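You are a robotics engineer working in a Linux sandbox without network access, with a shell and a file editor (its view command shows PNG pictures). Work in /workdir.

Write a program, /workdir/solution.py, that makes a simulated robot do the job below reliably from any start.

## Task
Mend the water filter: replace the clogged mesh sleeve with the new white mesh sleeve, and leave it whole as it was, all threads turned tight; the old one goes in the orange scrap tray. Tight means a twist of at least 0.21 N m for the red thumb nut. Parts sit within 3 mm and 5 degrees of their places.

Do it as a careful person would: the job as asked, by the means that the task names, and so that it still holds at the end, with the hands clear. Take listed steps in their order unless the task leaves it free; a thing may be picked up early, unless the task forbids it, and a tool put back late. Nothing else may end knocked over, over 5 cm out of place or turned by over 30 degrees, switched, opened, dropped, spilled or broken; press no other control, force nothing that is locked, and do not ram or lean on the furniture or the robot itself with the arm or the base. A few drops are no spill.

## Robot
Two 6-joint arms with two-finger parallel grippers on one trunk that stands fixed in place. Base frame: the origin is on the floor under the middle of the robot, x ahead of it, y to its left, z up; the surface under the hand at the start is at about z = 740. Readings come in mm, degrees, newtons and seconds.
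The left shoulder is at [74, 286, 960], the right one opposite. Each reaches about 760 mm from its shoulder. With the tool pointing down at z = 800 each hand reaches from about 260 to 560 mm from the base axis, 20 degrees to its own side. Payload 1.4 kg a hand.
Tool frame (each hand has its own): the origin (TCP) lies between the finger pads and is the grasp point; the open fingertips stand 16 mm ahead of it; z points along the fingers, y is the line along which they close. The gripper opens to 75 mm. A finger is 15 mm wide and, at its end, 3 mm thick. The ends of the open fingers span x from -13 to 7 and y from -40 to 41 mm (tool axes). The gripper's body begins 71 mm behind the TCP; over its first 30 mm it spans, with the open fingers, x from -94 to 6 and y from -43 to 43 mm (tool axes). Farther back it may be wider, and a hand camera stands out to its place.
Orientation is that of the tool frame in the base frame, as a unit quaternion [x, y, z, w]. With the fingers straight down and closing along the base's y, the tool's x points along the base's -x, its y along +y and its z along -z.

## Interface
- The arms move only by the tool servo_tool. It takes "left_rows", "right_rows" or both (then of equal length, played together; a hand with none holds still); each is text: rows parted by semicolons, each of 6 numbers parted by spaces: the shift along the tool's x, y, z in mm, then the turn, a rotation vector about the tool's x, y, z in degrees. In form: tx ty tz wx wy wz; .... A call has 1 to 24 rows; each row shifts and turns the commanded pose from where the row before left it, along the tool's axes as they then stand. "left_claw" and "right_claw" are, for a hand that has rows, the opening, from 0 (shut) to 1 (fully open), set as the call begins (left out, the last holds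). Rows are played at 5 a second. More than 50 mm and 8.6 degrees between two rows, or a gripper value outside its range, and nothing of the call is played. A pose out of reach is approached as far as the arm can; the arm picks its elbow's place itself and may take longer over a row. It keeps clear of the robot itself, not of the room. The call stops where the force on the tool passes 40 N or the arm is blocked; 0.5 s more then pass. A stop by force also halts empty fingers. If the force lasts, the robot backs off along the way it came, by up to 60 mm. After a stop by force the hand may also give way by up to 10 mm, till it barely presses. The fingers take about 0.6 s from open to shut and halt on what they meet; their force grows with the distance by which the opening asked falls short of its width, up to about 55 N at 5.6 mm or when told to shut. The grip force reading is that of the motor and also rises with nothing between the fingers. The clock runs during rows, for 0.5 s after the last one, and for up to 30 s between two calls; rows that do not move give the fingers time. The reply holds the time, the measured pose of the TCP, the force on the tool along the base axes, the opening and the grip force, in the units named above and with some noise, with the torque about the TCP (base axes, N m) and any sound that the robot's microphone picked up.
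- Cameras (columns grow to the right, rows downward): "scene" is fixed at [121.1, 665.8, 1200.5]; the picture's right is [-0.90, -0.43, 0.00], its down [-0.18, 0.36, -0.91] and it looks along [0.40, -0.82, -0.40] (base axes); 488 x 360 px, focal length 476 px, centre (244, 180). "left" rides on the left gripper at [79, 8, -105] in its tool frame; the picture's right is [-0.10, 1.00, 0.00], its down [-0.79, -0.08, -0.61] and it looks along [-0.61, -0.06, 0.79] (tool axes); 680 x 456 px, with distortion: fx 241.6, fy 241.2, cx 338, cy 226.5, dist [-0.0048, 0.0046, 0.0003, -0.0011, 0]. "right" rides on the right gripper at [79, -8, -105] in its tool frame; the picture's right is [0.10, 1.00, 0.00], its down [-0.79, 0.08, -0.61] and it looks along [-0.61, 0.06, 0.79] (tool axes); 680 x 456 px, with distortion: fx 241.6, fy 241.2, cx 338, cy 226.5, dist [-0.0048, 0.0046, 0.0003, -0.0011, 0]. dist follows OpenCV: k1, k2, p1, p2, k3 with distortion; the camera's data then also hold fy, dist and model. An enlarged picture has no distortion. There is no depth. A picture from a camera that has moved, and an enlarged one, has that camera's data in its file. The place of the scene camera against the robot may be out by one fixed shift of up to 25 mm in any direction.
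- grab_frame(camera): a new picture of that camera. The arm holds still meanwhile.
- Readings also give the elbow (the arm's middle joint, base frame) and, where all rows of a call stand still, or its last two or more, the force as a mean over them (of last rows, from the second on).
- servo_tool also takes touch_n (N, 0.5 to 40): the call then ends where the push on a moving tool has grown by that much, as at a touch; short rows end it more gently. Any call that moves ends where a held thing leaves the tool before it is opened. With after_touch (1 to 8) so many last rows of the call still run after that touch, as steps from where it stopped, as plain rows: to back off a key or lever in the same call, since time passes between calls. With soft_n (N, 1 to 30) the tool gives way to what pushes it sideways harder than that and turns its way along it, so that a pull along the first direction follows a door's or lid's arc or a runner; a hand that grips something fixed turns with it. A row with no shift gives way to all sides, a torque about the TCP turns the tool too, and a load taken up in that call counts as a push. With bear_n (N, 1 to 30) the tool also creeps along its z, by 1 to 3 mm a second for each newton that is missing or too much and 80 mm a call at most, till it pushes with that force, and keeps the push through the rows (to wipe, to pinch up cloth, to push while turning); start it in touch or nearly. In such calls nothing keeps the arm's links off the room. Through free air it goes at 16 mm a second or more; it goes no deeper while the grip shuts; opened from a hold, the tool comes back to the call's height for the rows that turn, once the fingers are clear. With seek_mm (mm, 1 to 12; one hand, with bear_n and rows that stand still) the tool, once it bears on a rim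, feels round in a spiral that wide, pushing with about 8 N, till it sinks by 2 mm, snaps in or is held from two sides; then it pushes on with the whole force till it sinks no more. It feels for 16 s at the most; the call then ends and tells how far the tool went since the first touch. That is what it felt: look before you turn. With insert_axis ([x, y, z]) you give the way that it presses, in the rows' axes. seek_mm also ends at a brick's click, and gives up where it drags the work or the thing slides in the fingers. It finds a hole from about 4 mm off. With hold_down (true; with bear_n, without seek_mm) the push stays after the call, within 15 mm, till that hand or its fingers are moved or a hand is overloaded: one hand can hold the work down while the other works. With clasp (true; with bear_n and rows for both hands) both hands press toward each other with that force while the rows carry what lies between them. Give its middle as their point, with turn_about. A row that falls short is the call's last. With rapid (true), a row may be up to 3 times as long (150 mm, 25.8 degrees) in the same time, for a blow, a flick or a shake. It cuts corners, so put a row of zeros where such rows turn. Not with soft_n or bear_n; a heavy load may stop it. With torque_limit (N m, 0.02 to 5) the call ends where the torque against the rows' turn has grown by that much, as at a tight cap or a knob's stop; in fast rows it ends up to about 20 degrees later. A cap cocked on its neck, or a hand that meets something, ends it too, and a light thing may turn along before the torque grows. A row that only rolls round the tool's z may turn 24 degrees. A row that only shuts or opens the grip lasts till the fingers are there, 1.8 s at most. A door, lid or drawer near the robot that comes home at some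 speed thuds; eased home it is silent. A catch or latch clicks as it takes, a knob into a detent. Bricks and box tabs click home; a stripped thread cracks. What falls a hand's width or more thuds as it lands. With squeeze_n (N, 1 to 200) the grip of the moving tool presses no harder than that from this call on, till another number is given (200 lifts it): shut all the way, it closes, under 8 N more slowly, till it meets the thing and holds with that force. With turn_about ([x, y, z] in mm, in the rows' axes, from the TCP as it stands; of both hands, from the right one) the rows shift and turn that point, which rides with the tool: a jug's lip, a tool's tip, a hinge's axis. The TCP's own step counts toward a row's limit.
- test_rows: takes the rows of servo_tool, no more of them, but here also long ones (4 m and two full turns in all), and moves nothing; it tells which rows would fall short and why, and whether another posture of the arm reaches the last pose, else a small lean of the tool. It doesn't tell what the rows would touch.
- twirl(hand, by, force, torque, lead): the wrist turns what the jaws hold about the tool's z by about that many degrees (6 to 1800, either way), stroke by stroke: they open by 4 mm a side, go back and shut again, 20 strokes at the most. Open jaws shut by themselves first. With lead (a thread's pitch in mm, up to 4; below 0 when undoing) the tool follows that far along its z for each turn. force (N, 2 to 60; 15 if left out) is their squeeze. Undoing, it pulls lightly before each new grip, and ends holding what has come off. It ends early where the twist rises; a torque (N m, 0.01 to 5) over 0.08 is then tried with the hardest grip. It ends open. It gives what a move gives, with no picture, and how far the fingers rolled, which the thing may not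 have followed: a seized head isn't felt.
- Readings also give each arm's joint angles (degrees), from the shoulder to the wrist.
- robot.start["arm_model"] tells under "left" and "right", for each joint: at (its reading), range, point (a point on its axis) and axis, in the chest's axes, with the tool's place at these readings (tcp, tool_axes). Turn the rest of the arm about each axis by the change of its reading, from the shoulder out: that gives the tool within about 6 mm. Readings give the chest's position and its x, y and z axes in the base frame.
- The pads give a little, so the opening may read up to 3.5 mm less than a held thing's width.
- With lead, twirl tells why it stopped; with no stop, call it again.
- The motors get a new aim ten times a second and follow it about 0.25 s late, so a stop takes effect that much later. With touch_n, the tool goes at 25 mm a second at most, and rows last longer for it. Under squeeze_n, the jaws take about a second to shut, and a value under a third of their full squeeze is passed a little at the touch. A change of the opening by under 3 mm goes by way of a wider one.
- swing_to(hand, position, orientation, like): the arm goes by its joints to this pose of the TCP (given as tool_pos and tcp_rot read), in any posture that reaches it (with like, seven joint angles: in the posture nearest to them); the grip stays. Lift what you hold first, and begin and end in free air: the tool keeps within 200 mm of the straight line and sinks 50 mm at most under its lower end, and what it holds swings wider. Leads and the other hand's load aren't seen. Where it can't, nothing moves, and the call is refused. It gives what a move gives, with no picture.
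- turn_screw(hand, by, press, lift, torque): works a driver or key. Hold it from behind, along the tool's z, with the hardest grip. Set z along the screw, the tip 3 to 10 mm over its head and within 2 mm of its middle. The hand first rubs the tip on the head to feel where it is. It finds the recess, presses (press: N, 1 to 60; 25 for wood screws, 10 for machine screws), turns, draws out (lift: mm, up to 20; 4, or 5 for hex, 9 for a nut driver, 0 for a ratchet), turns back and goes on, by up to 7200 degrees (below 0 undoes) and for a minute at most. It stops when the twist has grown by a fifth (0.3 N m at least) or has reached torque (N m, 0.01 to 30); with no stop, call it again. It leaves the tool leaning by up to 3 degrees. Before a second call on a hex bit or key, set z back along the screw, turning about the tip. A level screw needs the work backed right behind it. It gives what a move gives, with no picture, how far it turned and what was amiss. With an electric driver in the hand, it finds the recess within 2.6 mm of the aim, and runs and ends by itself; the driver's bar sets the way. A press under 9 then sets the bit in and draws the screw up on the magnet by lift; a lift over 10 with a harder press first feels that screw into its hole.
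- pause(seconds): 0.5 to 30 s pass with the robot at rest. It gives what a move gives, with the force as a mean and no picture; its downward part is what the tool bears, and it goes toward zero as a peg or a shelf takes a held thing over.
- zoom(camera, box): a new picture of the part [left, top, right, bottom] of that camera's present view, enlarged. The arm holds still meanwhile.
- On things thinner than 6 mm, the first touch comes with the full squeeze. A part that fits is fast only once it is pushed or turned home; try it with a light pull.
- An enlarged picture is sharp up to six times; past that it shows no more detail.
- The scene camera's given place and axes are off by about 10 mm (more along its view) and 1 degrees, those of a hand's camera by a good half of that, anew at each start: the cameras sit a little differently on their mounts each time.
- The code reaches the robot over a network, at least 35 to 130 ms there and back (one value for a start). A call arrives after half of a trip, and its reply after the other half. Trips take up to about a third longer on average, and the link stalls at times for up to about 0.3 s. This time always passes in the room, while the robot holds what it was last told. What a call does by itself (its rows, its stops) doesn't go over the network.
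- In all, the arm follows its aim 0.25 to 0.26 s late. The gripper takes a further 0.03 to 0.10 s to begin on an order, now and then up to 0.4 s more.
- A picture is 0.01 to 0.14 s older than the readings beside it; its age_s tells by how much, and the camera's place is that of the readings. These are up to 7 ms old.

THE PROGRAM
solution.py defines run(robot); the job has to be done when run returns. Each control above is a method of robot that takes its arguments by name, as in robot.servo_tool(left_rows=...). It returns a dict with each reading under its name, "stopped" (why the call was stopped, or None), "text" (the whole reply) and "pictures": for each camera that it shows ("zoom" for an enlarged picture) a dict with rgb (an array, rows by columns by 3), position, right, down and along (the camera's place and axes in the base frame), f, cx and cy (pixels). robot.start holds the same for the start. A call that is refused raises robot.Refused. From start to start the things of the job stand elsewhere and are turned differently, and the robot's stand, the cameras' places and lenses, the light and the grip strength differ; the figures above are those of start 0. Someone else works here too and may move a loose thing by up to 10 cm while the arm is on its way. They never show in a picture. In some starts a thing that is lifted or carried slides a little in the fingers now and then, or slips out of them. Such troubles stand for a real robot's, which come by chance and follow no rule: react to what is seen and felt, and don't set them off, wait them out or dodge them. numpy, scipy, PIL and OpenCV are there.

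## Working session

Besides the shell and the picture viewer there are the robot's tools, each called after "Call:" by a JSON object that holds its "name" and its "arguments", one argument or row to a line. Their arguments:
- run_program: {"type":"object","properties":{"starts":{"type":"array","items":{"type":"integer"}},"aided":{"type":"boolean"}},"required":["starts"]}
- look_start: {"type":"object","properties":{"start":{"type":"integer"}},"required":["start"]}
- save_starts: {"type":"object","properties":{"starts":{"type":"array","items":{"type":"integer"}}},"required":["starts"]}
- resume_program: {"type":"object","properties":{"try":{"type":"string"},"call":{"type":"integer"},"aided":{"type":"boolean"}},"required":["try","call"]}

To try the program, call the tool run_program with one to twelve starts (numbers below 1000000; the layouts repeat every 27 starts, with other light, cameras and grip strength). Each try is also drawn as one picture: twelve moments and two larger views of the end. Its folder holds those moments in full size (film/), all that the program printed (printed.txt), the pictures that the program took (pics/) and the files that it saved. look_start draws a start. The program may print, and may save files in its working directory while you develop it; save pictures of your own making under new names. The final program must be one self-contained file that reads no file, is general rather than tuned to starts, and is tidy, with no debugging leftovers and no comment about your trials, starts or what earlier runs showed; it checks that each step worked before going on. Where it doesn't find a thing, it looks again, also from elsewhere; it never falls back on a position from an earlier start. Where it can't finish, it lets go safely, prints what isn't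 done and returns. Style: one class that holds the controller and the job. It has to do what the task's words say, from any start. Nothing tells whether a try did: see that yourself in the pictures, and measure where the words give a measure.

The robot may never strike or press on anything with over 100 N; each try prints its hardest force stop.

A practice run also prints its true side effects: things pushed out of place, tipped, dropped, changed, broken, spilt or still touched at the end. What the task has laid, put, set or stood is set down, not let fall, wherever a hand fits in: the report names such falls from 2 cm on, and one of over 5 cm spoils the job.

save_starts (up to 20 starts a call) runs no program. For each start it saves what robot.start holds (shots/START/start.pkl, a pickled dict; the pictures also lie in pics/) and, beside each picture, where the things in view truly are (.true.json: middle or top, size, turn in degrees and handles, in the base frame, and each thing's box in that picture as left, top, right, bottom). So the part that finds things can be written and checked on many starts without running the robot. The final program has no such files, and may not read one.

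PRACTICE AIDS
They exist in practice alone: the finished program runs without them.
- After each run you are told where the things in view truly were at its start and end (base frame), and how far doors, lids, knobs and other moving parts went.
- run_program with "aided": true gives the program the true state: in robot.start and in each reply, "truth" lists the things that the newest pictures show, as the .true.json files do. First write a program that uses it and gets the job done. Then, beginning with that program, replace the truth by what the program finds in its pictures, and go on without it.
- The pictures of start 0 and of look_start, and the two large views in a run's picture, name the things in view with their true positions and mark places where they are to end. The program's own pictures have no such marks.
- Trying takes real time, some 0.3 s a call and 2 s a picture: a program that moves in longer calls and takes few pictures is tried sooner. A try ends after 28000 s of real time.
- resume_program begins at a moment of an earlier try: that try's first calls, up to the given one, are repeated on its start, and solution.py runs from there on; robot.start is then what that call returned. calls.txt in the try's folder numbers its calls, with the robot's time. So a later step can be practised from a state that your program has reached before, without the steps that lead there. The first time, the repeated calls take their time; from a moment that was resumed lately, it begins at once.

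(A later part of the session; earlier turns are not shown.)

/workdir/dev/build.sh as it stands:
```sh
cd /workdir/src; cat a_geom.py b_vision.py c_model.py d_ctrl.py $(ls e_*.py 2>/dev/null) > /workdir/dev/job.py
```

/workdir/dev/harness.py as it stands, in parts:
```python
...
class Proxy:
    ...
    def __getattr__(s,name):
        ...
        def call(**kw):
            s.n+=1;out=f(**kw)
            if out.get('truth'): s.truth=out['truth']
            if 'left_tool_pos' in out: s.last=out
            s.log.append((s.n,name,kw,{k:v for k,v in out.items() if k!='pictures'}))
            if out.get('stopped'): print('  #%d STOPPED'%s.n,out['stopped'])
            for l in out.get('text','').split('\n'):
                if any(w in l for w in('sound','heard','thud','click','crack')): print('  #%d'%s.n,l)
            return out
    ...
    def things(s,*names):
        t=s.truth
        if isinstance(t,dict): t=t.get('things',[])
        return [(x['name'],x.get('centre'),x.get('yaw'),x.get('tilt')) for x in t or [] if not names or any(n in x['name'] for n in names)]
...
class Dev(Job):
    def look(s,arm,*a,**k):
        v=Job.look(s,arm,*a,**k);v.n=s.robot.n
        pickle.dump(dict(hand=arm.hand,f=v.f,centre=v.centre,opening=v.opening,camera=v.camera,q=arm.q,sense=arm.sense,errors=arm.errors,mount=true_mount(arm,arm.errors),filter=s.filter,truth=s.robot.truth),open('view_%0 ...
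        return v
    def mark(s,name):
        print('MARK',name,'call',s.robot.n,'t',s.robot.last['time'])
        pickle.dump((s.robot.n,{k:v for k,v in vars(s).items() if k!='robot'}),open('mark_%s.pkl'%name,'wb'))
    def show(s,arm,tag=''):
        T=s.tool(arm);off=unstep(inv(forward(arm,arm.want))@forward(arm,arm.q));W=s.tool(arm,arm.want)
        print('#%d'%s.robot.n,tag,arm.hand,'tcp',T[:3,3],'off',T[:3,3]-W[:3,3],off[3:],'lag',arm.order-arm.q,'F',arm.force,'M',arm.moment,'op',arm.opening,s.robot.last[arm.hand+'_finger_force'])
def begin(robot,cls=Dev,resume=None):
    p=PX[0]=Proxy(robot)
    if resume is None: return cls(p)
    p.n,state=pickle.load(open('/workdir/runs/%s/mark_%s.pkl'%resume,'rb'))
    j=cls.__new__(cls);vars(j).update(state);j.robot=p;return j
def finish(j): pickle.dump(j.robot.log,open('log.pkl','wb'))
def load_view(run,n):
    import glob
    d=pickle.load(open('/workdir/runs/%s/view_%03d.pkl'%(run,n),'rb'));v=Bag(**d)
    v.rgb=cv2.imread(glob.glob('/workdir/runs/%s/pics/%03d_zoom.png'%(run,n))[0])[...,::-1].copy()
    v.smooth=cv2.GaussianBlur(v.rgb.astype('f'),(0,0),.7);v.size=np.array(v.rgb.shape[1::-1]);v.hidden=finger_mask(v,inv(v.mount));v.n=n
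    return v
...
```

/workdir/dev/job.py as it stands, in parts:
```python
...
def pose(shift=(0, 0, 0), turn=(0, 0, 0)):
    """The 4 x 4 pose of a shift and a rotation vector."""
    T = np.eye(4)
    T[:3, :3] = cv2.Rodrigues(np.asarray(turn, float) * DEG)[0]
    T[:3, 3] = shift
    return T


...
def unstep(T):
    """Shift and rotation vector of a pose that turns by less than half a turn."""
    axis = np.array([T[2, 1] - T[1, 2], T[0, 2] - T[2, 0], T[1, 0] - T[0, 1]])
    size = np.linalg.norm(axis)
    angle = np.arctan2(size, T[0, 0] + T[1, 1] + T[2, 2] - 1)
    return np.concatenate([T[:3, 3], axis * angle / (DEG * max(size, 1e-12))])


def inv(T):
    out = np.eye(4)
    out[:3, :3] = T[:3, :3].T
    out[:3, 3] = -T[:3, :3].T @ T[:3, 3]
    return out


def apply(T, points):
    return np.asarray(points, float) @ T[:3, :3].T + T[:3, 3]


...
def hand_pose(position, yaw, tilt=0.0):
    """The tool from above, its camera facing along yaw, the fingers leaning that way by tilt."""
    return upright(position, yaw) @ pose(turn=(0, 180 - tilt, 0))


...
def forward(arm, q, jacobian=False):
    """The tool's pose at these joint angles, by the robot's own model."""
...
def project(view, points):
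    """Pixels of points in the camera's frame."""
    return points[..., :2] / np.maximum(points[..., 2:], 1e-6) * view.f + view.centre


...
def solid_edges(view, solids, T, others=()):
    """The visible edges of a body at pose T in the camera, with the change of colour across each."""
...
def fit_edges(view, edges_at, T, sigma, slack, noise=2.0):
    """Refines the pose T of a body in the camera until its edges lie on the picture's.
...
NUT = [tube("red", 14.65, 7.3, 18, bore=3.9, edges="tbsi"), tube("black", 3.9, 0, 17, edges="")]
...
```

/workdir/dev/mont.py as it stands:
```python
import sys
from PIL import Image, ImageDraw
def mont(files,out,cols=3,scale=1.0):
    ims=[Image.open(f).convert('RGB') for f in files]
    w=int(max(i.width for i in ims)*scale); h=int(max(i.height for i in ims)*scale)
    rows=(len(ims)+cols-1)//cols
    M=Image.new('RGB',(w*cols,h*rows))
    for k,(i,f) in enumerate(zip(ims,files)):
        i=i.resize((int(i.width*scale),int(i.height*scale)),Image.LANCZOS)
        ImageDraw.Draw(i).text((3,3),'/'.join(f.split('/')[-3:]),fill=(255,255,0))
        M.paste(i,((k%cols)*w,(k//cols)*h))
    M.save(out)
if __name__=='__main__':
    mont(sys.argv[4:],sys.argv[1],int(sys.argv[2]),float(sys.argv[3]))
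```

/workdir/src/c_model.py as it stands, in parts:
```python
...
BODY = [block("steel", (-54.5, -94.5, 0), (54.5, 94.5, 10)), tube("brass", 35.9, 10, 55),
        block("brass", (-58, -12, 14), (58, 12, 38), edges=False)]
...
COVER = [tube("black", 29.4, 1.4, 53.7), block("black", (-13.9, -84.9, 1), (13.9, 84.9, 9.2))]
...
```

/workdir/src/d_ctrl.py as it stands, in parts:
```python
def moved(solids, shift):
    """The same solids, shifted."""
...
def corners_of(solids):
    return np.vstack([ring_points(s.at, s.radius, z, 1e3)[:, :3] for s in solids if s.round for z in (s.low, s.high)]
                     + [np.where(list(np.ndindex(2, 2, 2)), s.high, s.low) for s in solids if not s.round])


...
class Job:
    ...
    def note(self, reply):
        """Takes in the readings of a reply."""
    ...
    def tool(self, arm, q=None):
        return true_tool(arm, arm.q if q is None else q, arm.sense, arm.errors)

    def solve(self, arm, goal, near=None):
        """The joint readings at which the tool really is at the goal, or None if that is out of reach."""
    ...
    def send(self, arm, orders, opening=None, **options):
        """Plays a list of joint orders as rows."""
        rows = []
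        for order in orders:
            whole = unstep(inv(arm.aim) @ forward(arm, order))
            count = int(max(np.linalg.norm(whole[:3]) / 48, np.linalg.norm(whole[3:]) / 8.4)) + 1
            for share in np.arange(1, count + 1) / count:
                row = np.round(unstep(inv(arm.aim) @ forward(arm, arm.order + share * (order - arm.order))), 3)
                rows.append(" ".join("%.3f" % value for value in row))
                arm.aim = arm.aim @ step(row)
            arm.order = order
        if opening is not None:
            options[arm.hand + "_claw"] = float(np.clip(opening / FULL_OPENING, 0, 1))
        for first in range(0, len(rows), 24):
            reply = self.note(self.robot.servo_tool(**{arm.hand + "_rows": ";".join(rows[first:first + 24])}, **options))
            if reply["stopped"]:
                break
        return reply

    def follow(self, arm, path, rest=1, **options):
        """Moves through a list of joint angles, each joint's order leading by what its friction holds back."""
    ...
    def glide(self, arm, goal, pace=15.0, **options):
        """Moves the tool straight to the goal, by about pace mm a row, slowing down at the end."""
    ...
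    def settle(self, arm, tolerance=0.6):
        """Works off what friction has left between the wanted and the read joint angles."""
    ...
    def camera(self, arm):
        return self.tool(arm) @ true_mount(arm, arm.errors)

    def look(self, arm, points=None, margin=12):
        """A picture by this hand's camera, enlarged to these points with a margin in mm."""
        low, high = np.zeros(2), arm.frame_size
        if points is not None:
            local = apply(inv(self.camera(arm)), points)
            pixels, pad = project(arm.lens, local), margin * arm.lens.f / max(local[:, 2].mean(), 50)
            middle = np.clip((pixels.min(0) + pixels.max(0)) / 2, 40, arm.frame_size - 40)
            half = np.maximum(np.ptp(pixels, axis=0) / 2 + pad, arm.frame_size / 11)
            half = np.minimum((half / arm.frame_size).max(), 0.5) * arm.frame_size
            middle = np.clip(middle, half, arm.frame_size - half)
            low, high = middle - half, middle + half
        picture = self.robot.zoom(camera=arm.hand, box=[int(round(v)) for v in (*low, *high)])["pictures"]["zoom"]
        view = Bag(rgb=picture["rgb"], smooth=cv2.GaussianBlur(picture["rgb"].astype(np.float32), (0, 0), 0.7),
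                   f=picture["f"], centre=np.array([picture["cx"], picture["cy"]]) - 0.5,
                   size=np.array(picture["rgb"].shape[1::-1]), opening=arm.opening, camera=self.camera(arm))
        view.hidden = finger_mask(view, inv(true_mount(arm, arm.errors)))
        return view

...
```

View /workdir/dev/m.png

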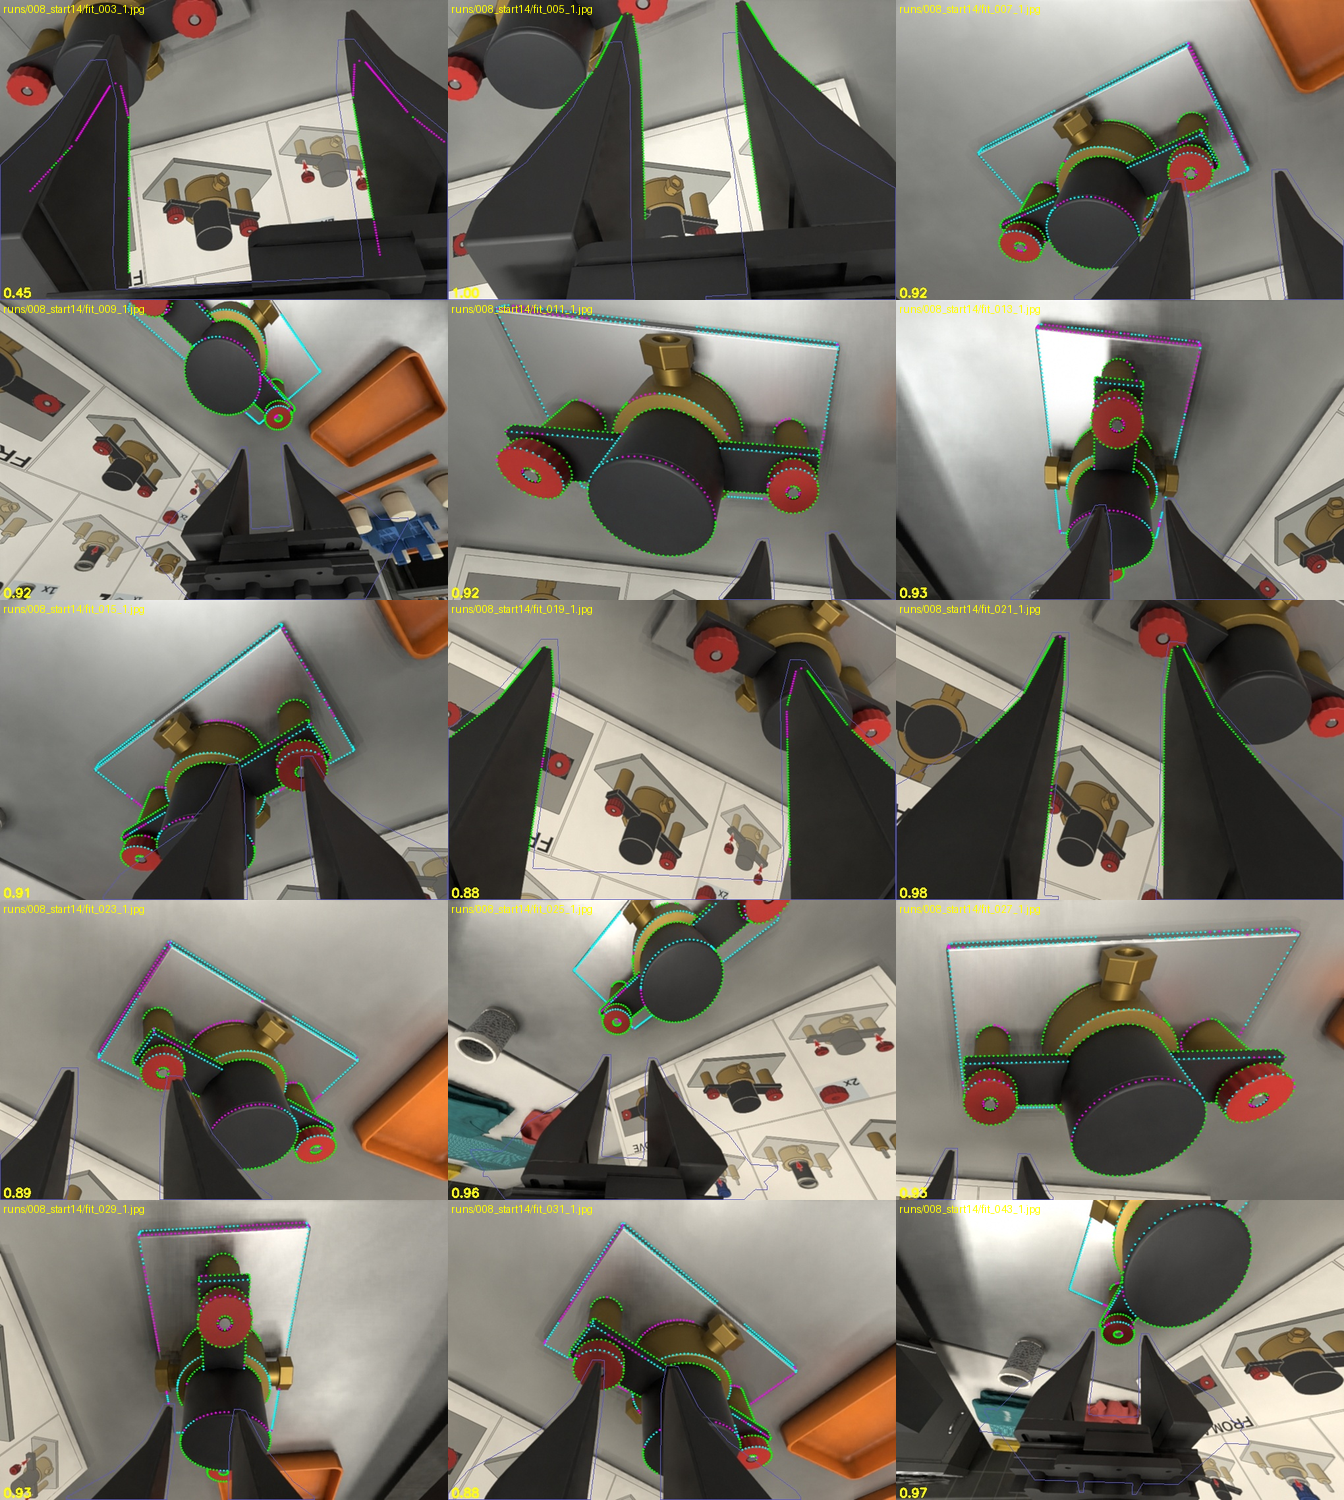

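```bash
cd /workdir; python3 dev/mont.py dev/m.png 2 1 runs/008_start14/pics/{046,053,067,079}_zoom.png; python3 - <<'E'
import pickle
L=pickle.load(open('/workdir/runs/008_start14/log.pkl','rb'))
for n,name,kw,o in L:
    if n in(52,53,79): print(n,o['text'],o.get('truth'))
E
```

```text
52 time: 80.8
left_tool_pos: [248.7, 377.2, 972.2]
left_tcp_rot: [0.0, 0.996, -0.015, 0.093]
left_force: [0.8, -0.2, 0.4]
left_moment: [0.04, 0.03, 0.01]
left_opening: 30.2
left_finger_force: 0.1
left_joint angles: [-22.3, -14.6, 0.0, 118.1, 67.3, 84.3, -21.8]
left_elbow: [16.6, 280.9, 1217.0]
right_tool_pos: [387.0, -68.9, 821.1]
right_tcp_rot: [-0.148, 0.986, 0.025, 0.07]
right_force: [0.4, 0.1, 0.2]
right_moment: [0.05, 0.15, -0.06]
right_opening: 28.2
right_finger_force: 58.6
right_joint angles: [33.8, 36.7, 0.0, 92.1, 42.7, 90.8, 16.7]
right_elbow: [208.6, -199.4, 1168.7]
right joints allow a turn about the tool's z of: [100.0, -140.0]
chest position: [-0.1, 0.3, 959.9]
chest axes: [[1.0, 0.0, 0.0], [0.0, 1.0, 0.0], [0.0, 0.0, 1.0]] []
53 3.31 times; it has an f, cx and cy of its own []
79 3.33 times; it has an f, cx and cy of its own []Traceback (most recent call last):
  File "/workdir/dev/mont.py", line 14, in <module>
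    mont(sys.argv[4:],sys.argv[1],int(sys.argv[2]),float(sys.argv[3]))
    ~~~~^^^^^^^^^^^^^^^^^^^^^^^^^^^^^^^^^^^^^^^^^^^^^^^^^^^^^^^^^^^^^^
  File "/workdir/dev/mont.py", line 4, in mont
    ims=[Image.open(f).convert('RGB') for f in files]
         ~~~~~~~~~~^^^
    fp = builtins.open(filename, "rb")
FileNotFoundError: [Errno 2] No such file or directory: 'runs/008_start14/pics/046_zoom.png'
```

View /workdir/dev/m.png

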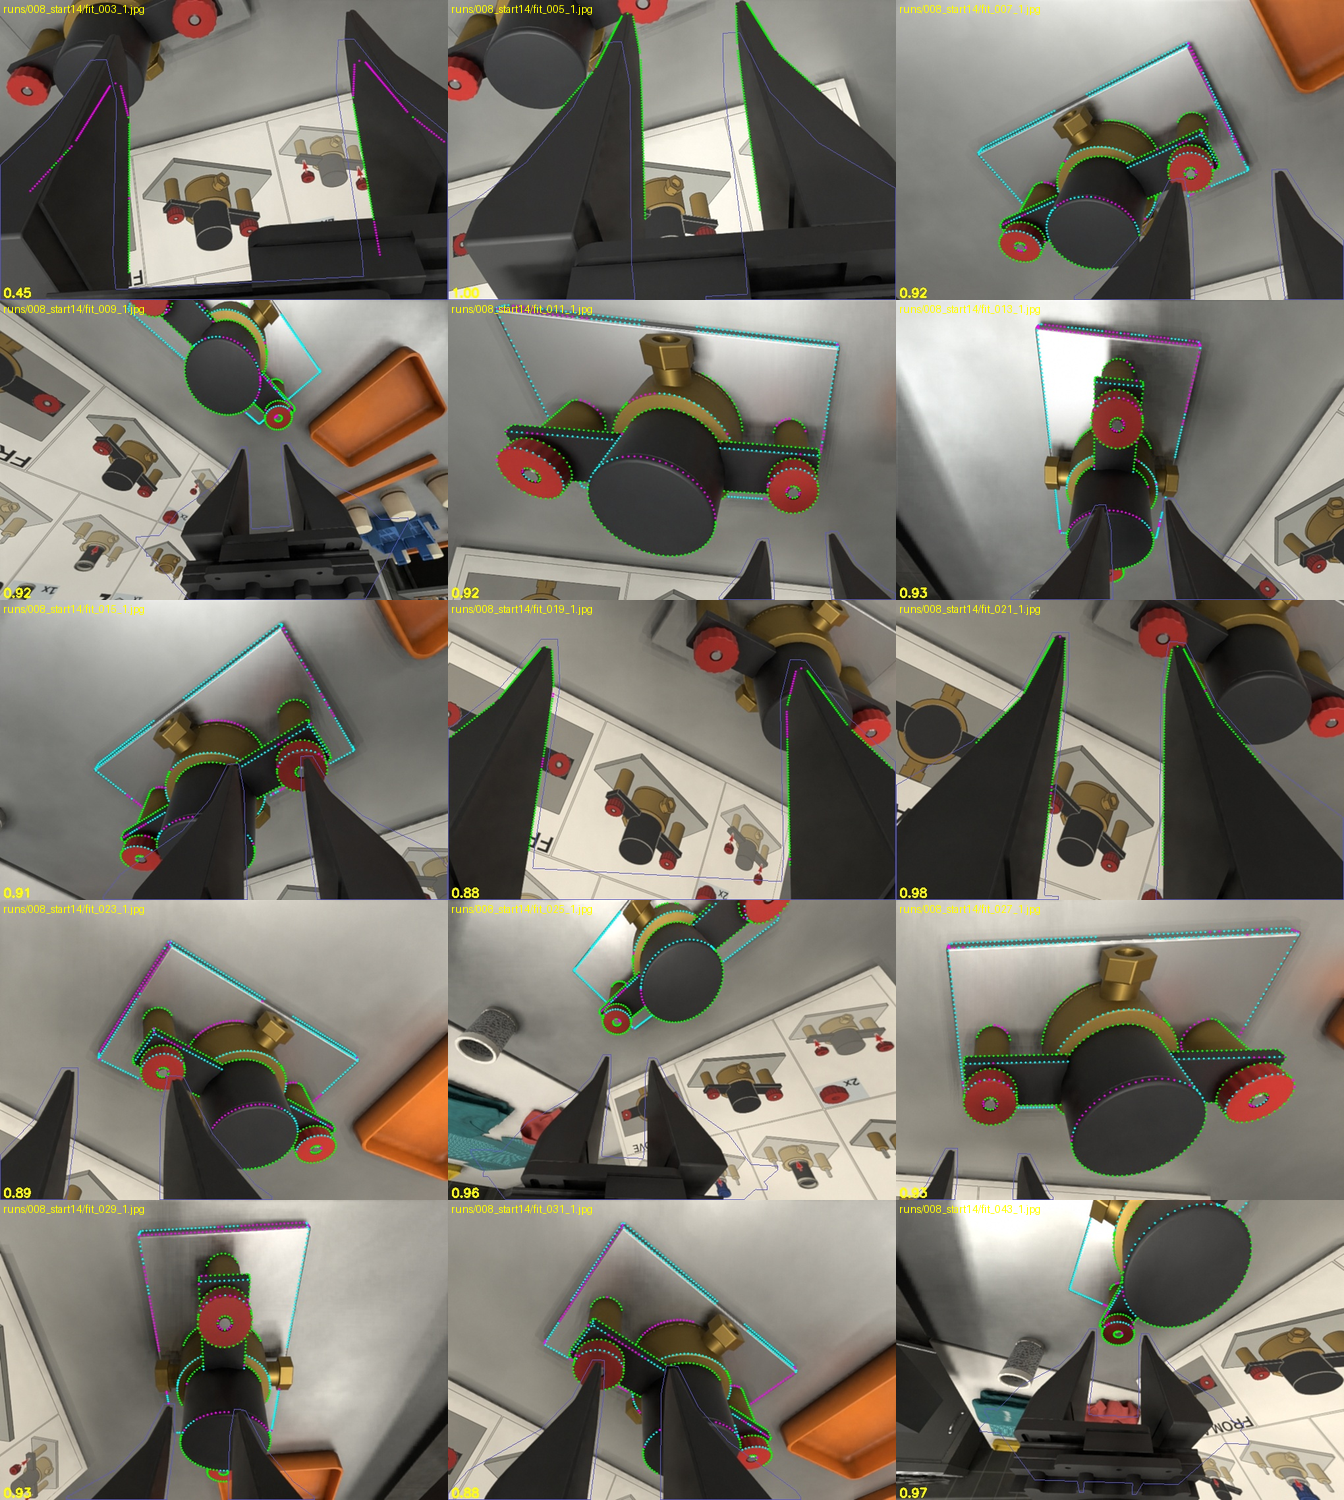

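```bash
cd /workdir; ls runs/008_start14/pics/*.png | tr '\n' ' '; tail -50 runs/008_start14/calls.txt | head -20;  python3 dev/mont.py dev/m.png 2 1 $(ls runs/008_start14/pics/*_zoom.png | tail -4)
```

```text
runs/008_start14/pics/000_left.png runs/008_start14/pics/000_right.png runs/008_start14/pics/000_scene.png runs/008_start14/pics/004_zoom.png runs/008_start14/pics/006_zoom.png runs/008_start14/pics/007_zoom.png runs/008_start14/pics/008_zoom.png runs/008_start14/pics/011_zoom.png runs/008_start14/pics/013_zoom.png runs/008_start14/pics/016_zoom.png runs/008_start14/pics/018_zoom.png runs/008_start14/pics/024_zoom.png runs/008_start14/pics/026_zoom.png runs/008_start14/pics/027_zoom.png runs/008_start14/pics/028_zoom.png runs/008_start14/pics/031_zoom.png runs/008_start14/pics/033_zoom.png runs/008_start14/pics/036_zoom.png runs/008_start14/pics/038_zoom.png runs/008_start14/pics/052_zoom.png runs/008_start14/pics/056_zoom.png runs/008_start14/pics/065_zoom.png runs/008_start14/pics/082_zoom.png runs/008_start14/pics/098_zoom.png 34 57.7 s servo_tool
35 58.7 s servo_tool
36 59.7 s servo_tool
37 61.3 s servo_tool
38 62.3 s servo_tool
39 63.3 s servo_tool
40 64.3 s servo_tool
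41 65.3 s servo_tool
42 66.3 s servo_tool
43 66.4 s zoom
44 68.2 s servo_tool
45 69.2 s servo_tool
46 69.3 s zoom
47 70.7 s servo_tool
48 71.9 s servo_tool
49 73.2 s servo_tool
50 74.3 s servo_tool
51 76.2 s servo_tool
52 80.8 s servo_tool
53 81.0 s zoom
```

View /workdir/dev/m.png

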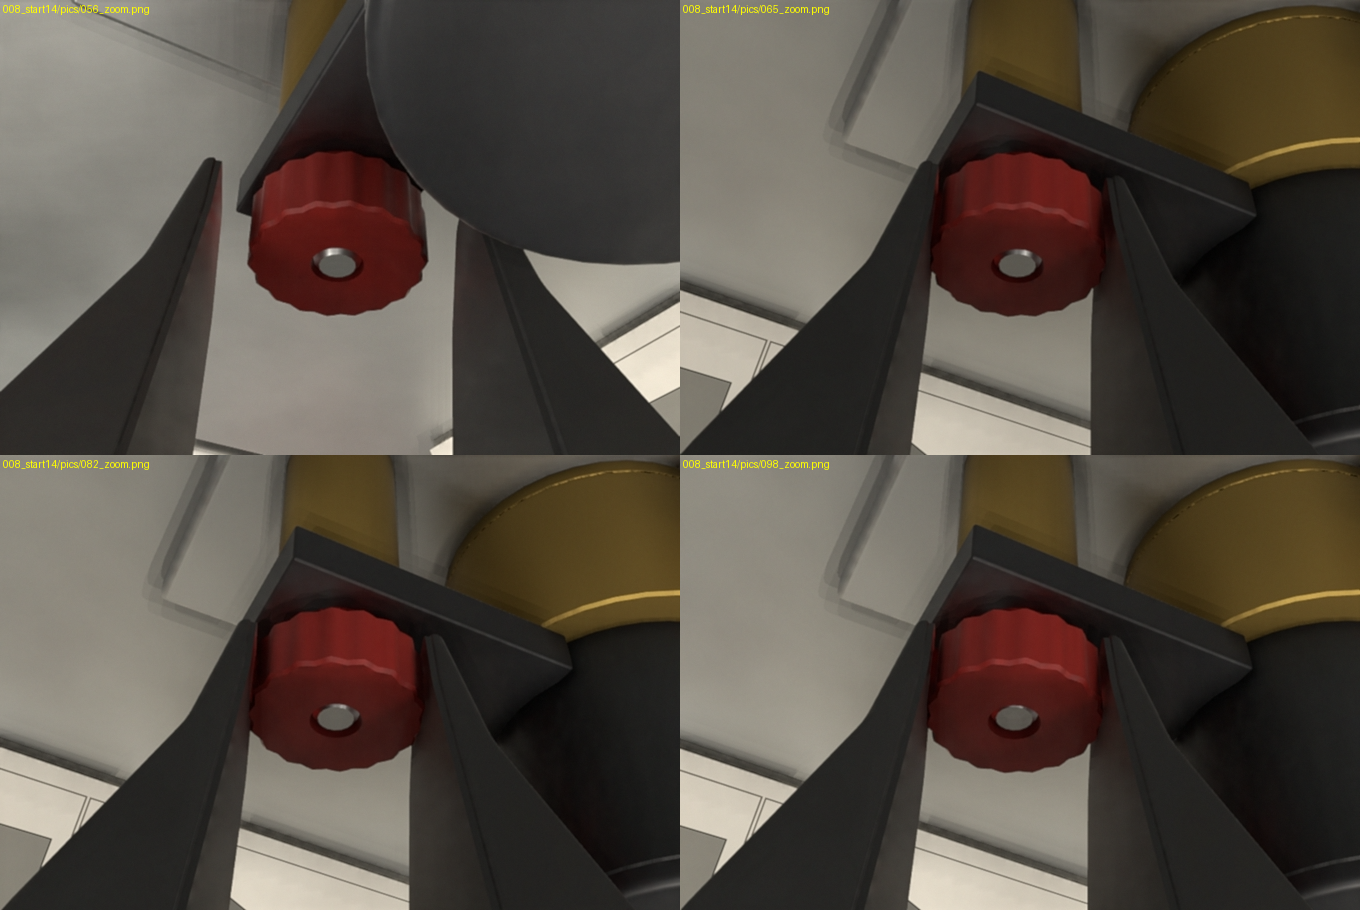

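```bash
cd /workdir; python3 - <<'E'
import re
p='dev/harness.py';s=open(p).read()
s=s.replace("open('view_%03d.pkl'%v.n,'wb'))","open('view_%03d.pkl'%v.n,'wb'));cv2.imwrite('view_%03d.png'%v.n,v.rgb[...,::-1])")
s=s.replace("glob.glob('/workdir/runs/%s/pics/%03d_zoom.png'%(run,n))[0]","'/workdir/runs/%s/view_%03d.png'%(run,n)")
s=s.replace("if out.get('truth'): s.truth=out['truth']","if name in('zoom','grab_frame'): s.truth=out.get('truth')")
open(p,'w').write(s)
E
cat > solution.py <<'E'
import sys; sys.path.insert(0,'/workdir/dev')
from harness import *
def run(robot):
    j=begin(robot,resume=('008_start14','three'))
    try: go(j)
    finally: finish(j)
def go(j):
    a=j.arms['right'];F=j.filter
    def at(z,yaw,t=12): return hand_pose(apply(F,(0,-70,z)),yaw,t)@pose((0,0,-8))
    for c in('right','scene'):
        j.robot.grab_frame(camera=c);print(c,j.robot.things('nut','body'))
    j.glide(a,at(77,-70,0));j.settle(a);j.show(a)
    for k in range(4):
        r=j.note(j.robot.twirl(hand='right',by=-720,force=20,lead=-1.0));print(r['text']);j.show(a)
        j.look(a,apply(F,corners_of(moved(NUT,np.array([0,-70,64.])))),25)
        j.robot.grab_frame(camera='scene');print(j.robot.things('nut','body'))
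        if r['right_opening']<32: break
E
```

```text
(no output)
```

Call:
{"name": "resume_program", "arguments": {
  "try": "008_start14",
  "call": 83,
  "aided": true
}}

```text
start 14: the program ran to its end; ended at 274 s after 10 calls; force stops 0; side effects: filter nut is still touched; picture: runs/009_start14/film.png
truly, at the start (base frame, mm): white mesh sleeve middle [304.0, -227.0, 776.0], turned -123.0 degrees; filter cover middle [390.0, 10.0, 822.0], turned -90.0 degrees; red thumb nut middle [390.0, 80.0, 813.0], turned -90.0 degrees; red thumb nut middle [390.0, -60.0, 813.0], turned -90.0 degrees; scrap tray top [317.0, 213.0, 744.0], turned -84.0 degrees; filter body middle [390.0, 10.0, 781.0], turned -90.0 degrees; orange scrap tray middle [317.0, 213.0, 755.0], turned -84.0 degrees; filter leaflet middle [644.0, -39.0, 873.0], turned -96.0 degrees; hold-down bar middle [380.0, 395.0, 748.0], turned 2.0 degrees
truly, at the end (base frame, mm): 
right []
scene []
#87  right tcp [377.84 -66.95 825.02] off [-0.52  0.29  0.02] [ 0.42 -0.07  0.03] lag [ 0.16  0.51 -0.34  0.23 -0.54  0.32] F [-1.7 -1.3  0.4] M [-0.02 -0.03  0.04] op 40.4 0.0
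time: 219.1
left_tool_pos: [248.9, 377.6, 972.4]
left_tcp_rot: [-0.001, 0.995, -0.015, 0.096]
left_force: [0.0, -0.3, 0.3]
left_mean force: [-0.24, 0.16, 0.02]
left_moment: [0.0, 0.02, 0.01]
left_opening: 30.4
left_finger_force: 0.1
left_joint angles: [-22.4, -14.9, 0.0, 118.2, 67.1, 84.2, -21.7]
left_elbow: [13.9, 280.1, 1215.6]
right_tool_pos: [426.8, -89.6, 813.3]
right_tcp_rot: [0.941, -0.337, -0.023, -0.003]
right_force: [0.9, 0.7, 0.2]
right_mean force: [0.47, 0.11, 0.09]
right_moment: [-0.07, 0.01, -0.01]
right_opening: 75.0
right_finger_force: 0.0
right_joint angles: [34.7, 39.3, 0.0, 90.0, 51.9, 87.6, -105.9]
right_elbow: [214.7, -193.6, 1166.8]
chest position: [-0.1, 0.3, 959.9]
chest axes: [[1.0, 0.0, 0.0], [0.0, 1.0, 0.0], [0.0, 0.0, 1.0]]
fingers rolled: -221.0
strokes: 5
#88  right tcp [414.11 -83.73 818.12] off [ 35.18 -15.77  -6.89] [  0.76   2.31 146.3 ] lag [ -6.54  -0.68   0.05   3.39   0.35 207.26] F [0.9 0.7 0.2] M [-0.07  0.01 -0.01] op 75.0 0.0
[]
  #91 STOPPED the grip shut on nothing
time: 274.0
left_tool_pos: [248.9, 377.7, 972.4]
left_tcp_rot: [-0.002, 0.995, -0.015, 0.096]
left_force: [0.0, -0.5, -0.4]
left_mean force: [0.14, -0.1, 0.13]
left_moment: [0.0, -0.01, 0.02]
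left_opening: 30.4
left_finger_force: 0.0
left_joint angles: [-22.4, -14.9, 0.0, 118.2, 67.1, 84.2, -21.8]
left_elbow: [13.9, 280.1, 1215.6]
right_tool_pos: [403.4, -98.9, 828.6]
right_tcp_rot: [-0.699, 0.713, 0.016, -0.051]
right_force: [0.8, -0.3, 0.5]
right_mean force: [0.43, -0.1, 0.33]
right_moment: [-0.01, 0.0, 0.02]
right_opening: 0.0
right_finger_force: 0.1
right_joint angles: [35.1, 45.6, 0.0, 76.4, 64.0, 89.2, -53.8]
right_elbow: [232.3, -181.2, 1145.0]
chest position: [-0.1, 0.3, 959.9]
chest axes: [[1.0, 0.0, 0.0], [0.0, 1.0, 0.0], [0.0, 0.0, 1.0]]
fingers rolled: 0.0
strokes: 0
stopped: the grip shut on nothing
#91  right tcp [391.22 -95.28 829.29] off [ 12.39 -27.28   4.28] [   3.23    3.3  -161.78] lag [ -7.01  -6.96  13.56  -8.64  -1.13 155.08] F [ 0.8 -0.3  0.5] M [-0.01  0.    0.02] op 0.0 0.1
[]
```

View /workdir/runs/009_start14/film.png

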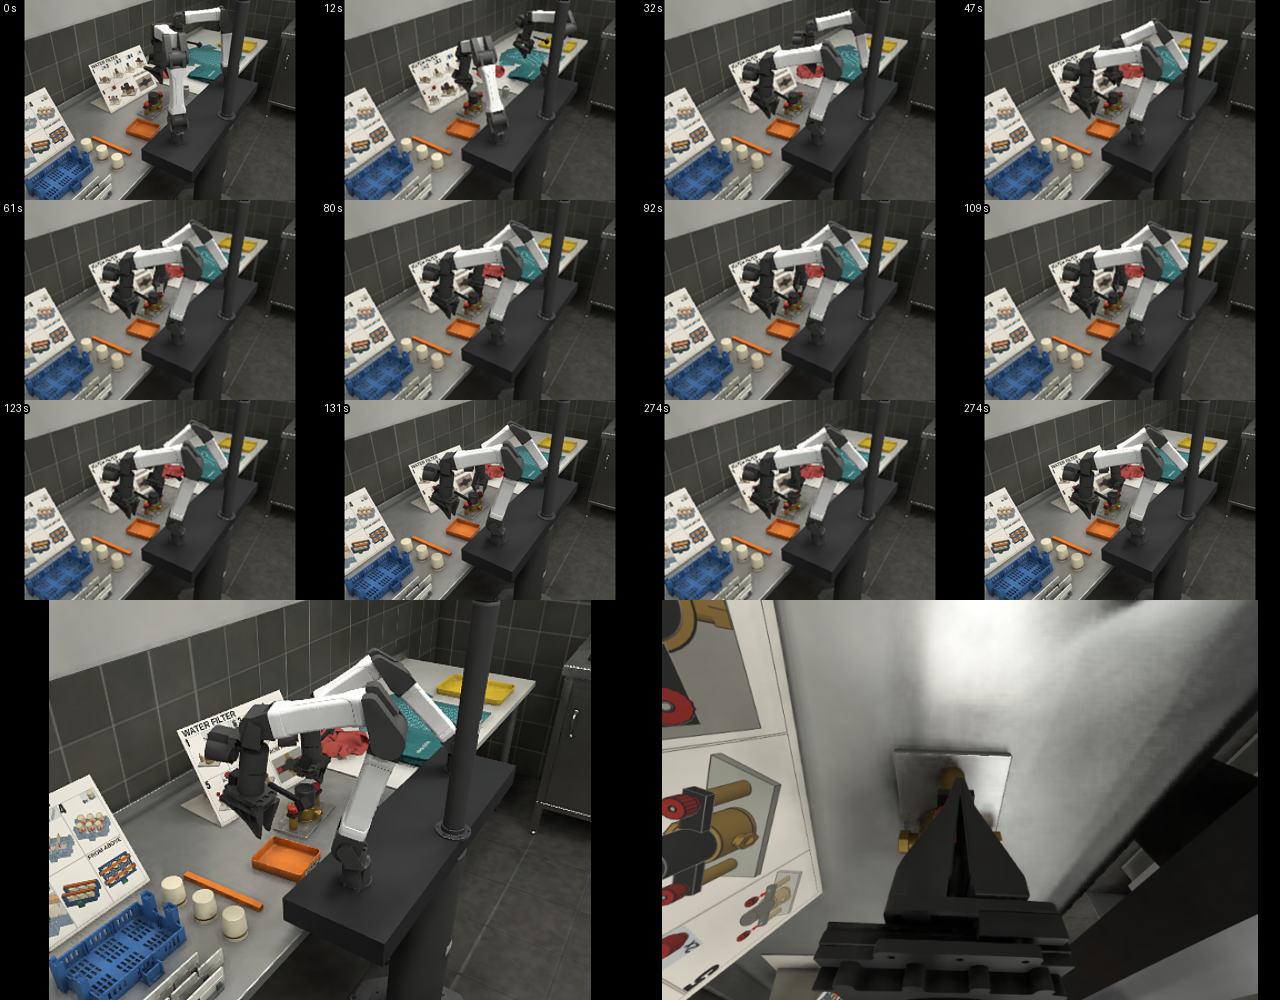

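```bash
cd /workdir; cat runs/009_start14/calls.txt | tail -12; python3 dev/mont.py dev/m.png 2 1 runs/009_start14/view*.png
```

```text
82 129.8 s servo_tool
83 130.8 s servo_tool
84 130.8 s grab_frame
85 131.0 s grab_frame
86 132.8 s servo_tool
87 133.8 s servo_tool
88 219.1 s twirl
89 219.2 s zoom
90 219.4 s grab_frame
91 274.0 s twirl
92 274.1 s zoom
93 274.2 s grab_frame
```

View /workdir/dev/m.png

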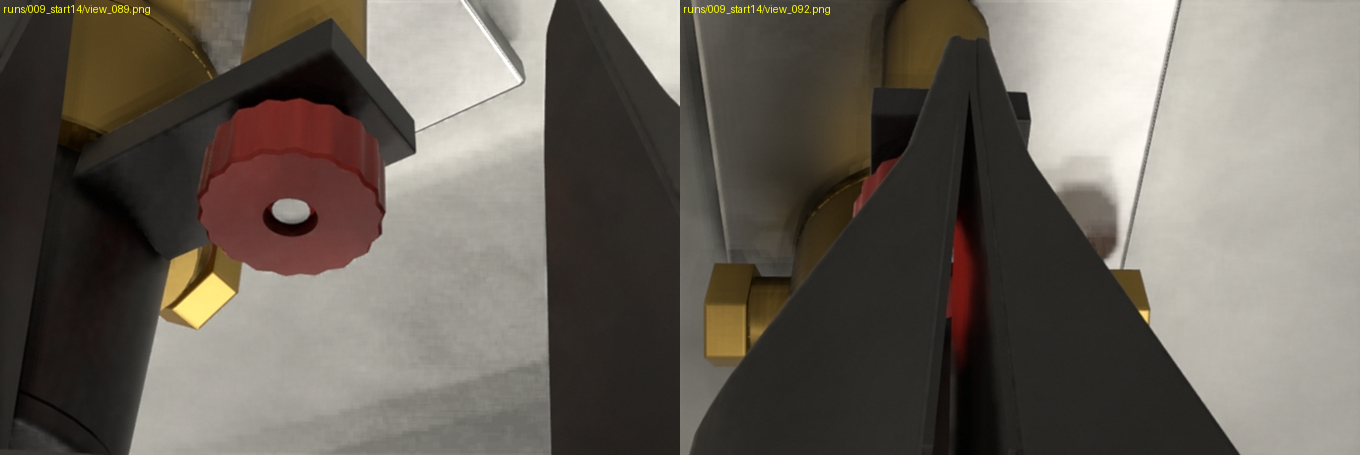

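```bash
cd /workdir; ls -l --time-style=full-iso runs/008_start14/{solution.py,view_003.pkl,view_031.pkl,view_046.pkl,view_053.pkl,view_067.pkl,view_079.pkl,log.pkl,film.png} runs/009_start14/{solution.py,view*.pkl,log.pkl,film.png} | awk '{print $7,$9}'; nproc; uptime; ps aux --sort=-%cpu | head -5
```

```text
00:00:00.000000000 runs/008_start14/film.png
16:01:34.057432481 runs/008_start14/log.pkl
15:58:20.818251750 runs/008_start14/solution.py
15:58:27.917498626 runs/008_start14/view_003.pkl
15:59:21.505591082 runs/008_start14/view_031.pkl
15:59:39.805452258 runs/008_start14/view_046.pkl
16:00:07.158353663 runs/008_start14/view_053.pkl
16:00:48.243251370 runs/008_start14/view_067.pkl
16:01:26.694081402 runs/008_start14/view_079.pkl
00:00:00.000000000 runs/009_start14/film.png
16:08:40.310259424 runs/009_start14/log.pkl
16:03:19.340002276 runs/009_start14/solution.py
16:07:44.999773407 runs/009_start14/view_089.pkl
16:08:39.118308386 runs/009_start14/view_092.pkl
2
 16:10:03 up 50 min,  0 users,  load average: 0.13, 0.05, 0.06
USER       PID %CPU %MEM    VSZ   RSS TTY      STAT START   TIME COMMAND
root         1  0.4  0.3  67036 12928 ?        S<Ll 15:19   0:14 /process_api --firecracker-init --addr 0.0.0.0:2024 --max-ws-buffer-size 32768 --block-local-connections --log-vsock-port 5002 --control-vsock-port 5001 --listen-vsock-port 2024 --tcp-readiness-only --auth-required
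root      1939  0.1  0.0      0     0 ?        I    16:07   0:00 [kdamond.0]
root        11  0.0  0.0      0     0 ?        I    15:19   0:00 [kworker/0:1-virtio_vsock]
```

```bash
cd /workdir; ls -l --time-style=full-iso runs/007_start1{4,6}/{solution.py,log.pkl,printed.txt} runs/006*/{solution.py,log.pkl} | awk '{print $7,$9}'; tail -1 runs/007_start14/calls.txt; tail -1 runs/006*/calls.txt
```

```text
15:35:07.625196874 runs/006_start18/log.pkl
15:33:46.078354826 runs/006_start18/solution.py
15:38:41.361205832 runs/007_start14/log.pkl
15:38:41.241205827 runs/007_start14/printed.txt
15:36:29.141340259 runs/007_start14/solution.py
15:38:47.505206090 runs/007_start16/log.pkl
15:38:47.440271256 runs/007_start16/printed.txt
15:36:31.598075541 runs/007_start16/solution.py
79 94.1 s servo_tool
92 87.9 s servo_tool
```

```bash
cd /workdir; python3 - <<'E'
p='src/d_ctrl.py';s=open(p).read()
s=s.replace('''        rows = []
        for order in orders:
            whole = unstep(inv(arm.aim) @ forward(arm, order))
            count = int(max(np.linalg.norm(whole[:3]) / 48, np.linalg.norm(whole[3:]) / 8.4)) + 1
''','''        rows, longest = [], 3 if options.get("rapid") else 1
        for order in orders:
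            whole = unstep(inv(arm.aim) @ forward(arm, order))
            count = int(max(np.linalg.norm(whole[:3]) / 46, np.linalg.norm(whole[3:]) / 8.2) / longest) + 1
''')
s=s.replace('''            pixels, pad = project(arm.lens, local), margin * arm.lens.f / max(local[:, 2].mean(), 50)
            middle = np.clip((pixels.min(0) + pixels.max(0)) / 2, 40, arm.frame_size - 40)
''','''            pixels = np.clip(project(arm.lens, local), 0, arm.frame_size)
            pad = margin * arm.lens.f / max(local[:, 2].mean(), 50)
            middle = (pixels.min(0) + pixels.max(0)) / 2
''')
open(p,'w').write(s)
E
bash dev/build.sh
cat > solution.py <<'E'
import sys; sys.path.insert(0,'/workdir/dev')
from harness import *
def run(robot):
    j=begin(robot,resume=('008_start14','three'))
    try: go(j)
    finally: finish(j)
def go(j):
    a=j.arms['right'];F=j.filter
    def at(z,yaw,t=15): return hand_pose(apply(F,(0,-70,z)),yaw,t)@pose((0,0,-9))
    def nut(z):
        T=F@pose((0,-70,z));v=j.look(a,apply(T,corners_of(NUT)),20)
        oth=[(BODY+moved(COVER,np.array([0,0,55.])),inv(v.camera)@F)]
        f=fit_edges(v,lambda T:solid_edges(v,NUT,T,oth),inv(v.camera)@T,[3,3,3,1,1,1],4)
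        p=(inv(F)@v.camera@f.T)[:3,3];print('nut',p,f.share);return p[2]
    def stroke(z0,z1,y0,y1,op,n=11):
        sh=(1-np.cos(np.arange(1,n+1)/n*np.pi))/2*.5+.5*np.arange(1,n+1)/n
        path=[a.want];q=a.want
        for s in sh:
            q=j.solve(a,at(z0+s*(z1-z0),y0+s*(y1-y0)),q);path.append(q)
        j.follow(a,path,rest=0,opening=op,rapid=True)
    z=64.7;lo,hi=-74,146
    j.glide(a,at(z+13,lo),opening=37);j.settle(a);j.show(a)
    for y in (-20,30,50,65,80,95,110,125,hi):
        j.glide(a,at(z+13,y),30);j.show(a,'slow %d'%y)
    z=nut(z)
    stroke(z+13,z+13,hi,lo,37);j.show(a,'back')
    for k in range(40):
        t0=time.time()
        stroke(z+13,z+13.6,lo,hi,0);j.show(a,'turn');z+=0.6
        if z>68:
            h0=j.tool(a)[2,3]
            j.glide(a,at(z+13+10,hi),20,rest=0);rise=j.tool(a)[2,3]-h0;print('rise',rise)
            if rise>5: j.mark('off');nut(z+10);break
            j.glide(a,at(z+13,hi),20,rest=0)
        stroke(z+13,z+13,hi,lo,37);j.show(a,'back')
        if k%3==2: z=nut(z)
        print(k,z,time.time()-t0)
E
```

```text
(no output)
```

Call:
{"name": "resume_program", "arguments": {
  "try": "008_start14",
  "call": 83
}}

```text
start 14: the program ran to its end; ended at 233 s after 48 calls; force stops 0; side effects: filter nut is still touched; picture: runs/010_start14/film.png
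truly, at the start (base frame, mm): white mesh sleeve middle [304.0, -227.0, 776.0], turned -123.0 degrees; filter cover middle [390.0, 10.0, 822.0], turned -90.0 degrees; red thumb nut middle [390.0, 80.0, 813.0], turned -90.0 degrees; red thumb nut middle [390.0, -60.0, 813.0], turned -90.0 degrees; scrap tray top [317.0, 213.0, 744.0], turned -84.0 degrees; filter body middle [390.0, 10.0, 781.0], turned -90.0 degrees; orange scrap tray middle [317.0, 213.0, 755.0], turned -84.0 degrees; filter leaflet middle [644.0, -39.0, 873.0], turned -96.0 degrees; hold-down bar middle [380.0, 395.0, 748.0], turned 2.0 degrees
truly, at the end (base frame, mm): 
1052632
2 68.05580511801132 10.083356857299805
#108 turn right tcp [377.5  -66.56 829.98] off [-1.27 -0.47 -0.36] [-0.34 -0.83  0.39] lag [ 0.02  0.61 -0.42  0.18  0.83 -0.5 ] F [-3.3 -2.5  1.2] M [ 0.04 -0.06 -0.1 ] op 27.9 59.2
rise 0.9356159466259442
#111 back right tcp [377.51 -66.35 830.11] off [-0.67 -0.59 -0.24] [ 0.58 -0.44 -0.01] lag [ 0.17  0.52 -0.23  0.03 -0.39  0.29] F [-1.3 -0.6  0. ] M [ 0.   -0.03  0.01] op 37.2 0.1
3 68.65580511801132 13.108232021331787
#112 turn right tcp [377.99 -66.98 830.58] off [-0.78 -0.89 -0.36] [-0.39 -0.69  0.51] lag [ 0.04  0.55 -0.31  0.13  0.67 -0.61] F [-2.  -0.9  0.4] M [ 0.06  0.02 -0.07] op 28.5 59.3
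rise 1.2206401525880892
#115 back right tcp [377.02 -66.84 831.05] off [-1.16 -1.08  0.1 ] [ 0.56 -0.28 -0.01] lag [ 0.25  0.77 -0.58  0.22 -0.26  0.38] F [-3.3 -2.4  0.4] M [-0.04 -0.03  0.02] op 36.9 0.0
4 69.25580511801131 12.359228610992432
#116 turn right tcp [378.08 -66.95 831.89] off [-0.69 -0.86  0.35] [-0.48 -0.55  0.42] lag [-0.02  0.57 -0.18 -0.05  0.52 -0.57] F [-3.1 -2.2  0.7] M [ 0.03 -0.04 -0.08] op 28.3 59.0
rise 0.9133057218945169
#119 back right tcp [377.29 -66.82 832.13] off [-0.89 -1.07  0.58] [ 0.49 -0.7  -0.25] lag [ 0.11  0.62 -0.21 -0.13 -0.65  0.45] F [-3.1 -2.5  0.1] M [-0.01 -0.03  0.05] op 36.7 0.0
nut [ -1.51 -70.11  70.5 ] 0.9207317073170732
5 70.50480221508116 13.62807559967041
#121 turn right tcp [377.96 -67.08 832.84] off [-0.81 -0.99  0.05] [-0.55 -0.89 -0.06] lag [ 0.13  0.46 -0.07 -0.29  0.79  0.11] F [-4.  -2.6 -0.9] M [ 0.25 -0.31 -0.08] op 28.1 58.9
rise 1.0744208054612727
#124 back right tcp [376.92 -67.04 833.16] off [-1.05 -1.61  0.36] [ 0.64 -0.19  0.03] lag [ 0.36  0.8  -0.57  0.16 -0.16  0.45] F [0.  0.4 0.5] M [-0.01 -0.05  0.05] op 37.0 0.0
6 71.10480221508115 13.076461553573608
#125 turn right tcp [379.02 -67.33 833.78] off [ 0.25 -1.24  0.39] [-0.14 -0.65  0.48] lag [ 0.17  0.68 -0.35  0.26  0.7  -0.51] F [2.4 1.5 0.8] M [-0.36  0.43 -0.05] op 28.8 59.1
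rise 0.6545098046632347
#128 back right tcp [377.42 -66.71 833.89] off [-0.77 -0.96  0.48] [ 0.42 -0.46 -0.01] lag [ 0.18  0.77 -0.48  0.18 -0.46  0.32] F [ 0.1 -0.6  0. ] M [0.04 0.01 0.04] op 36.9 0.0
7 71.70480221508114 11.314232110977173
#129 turn right tcp [377.57 -67.68 834.56] off [-1.19 -1.59  0.57] [-0.28 -0.38 -0.23] lag [ 0.02  1.09 -1.02  0.51  0.42  0.05] F [-1.7 -1.2  0.1] M [ 0.02  0.02 -0.09] op 28.7 58.8
rise 11.22799756669474
MARK off call 130 t 232.4
nut [ -0.31 -70.83  83.28] 0.826530612244898
```

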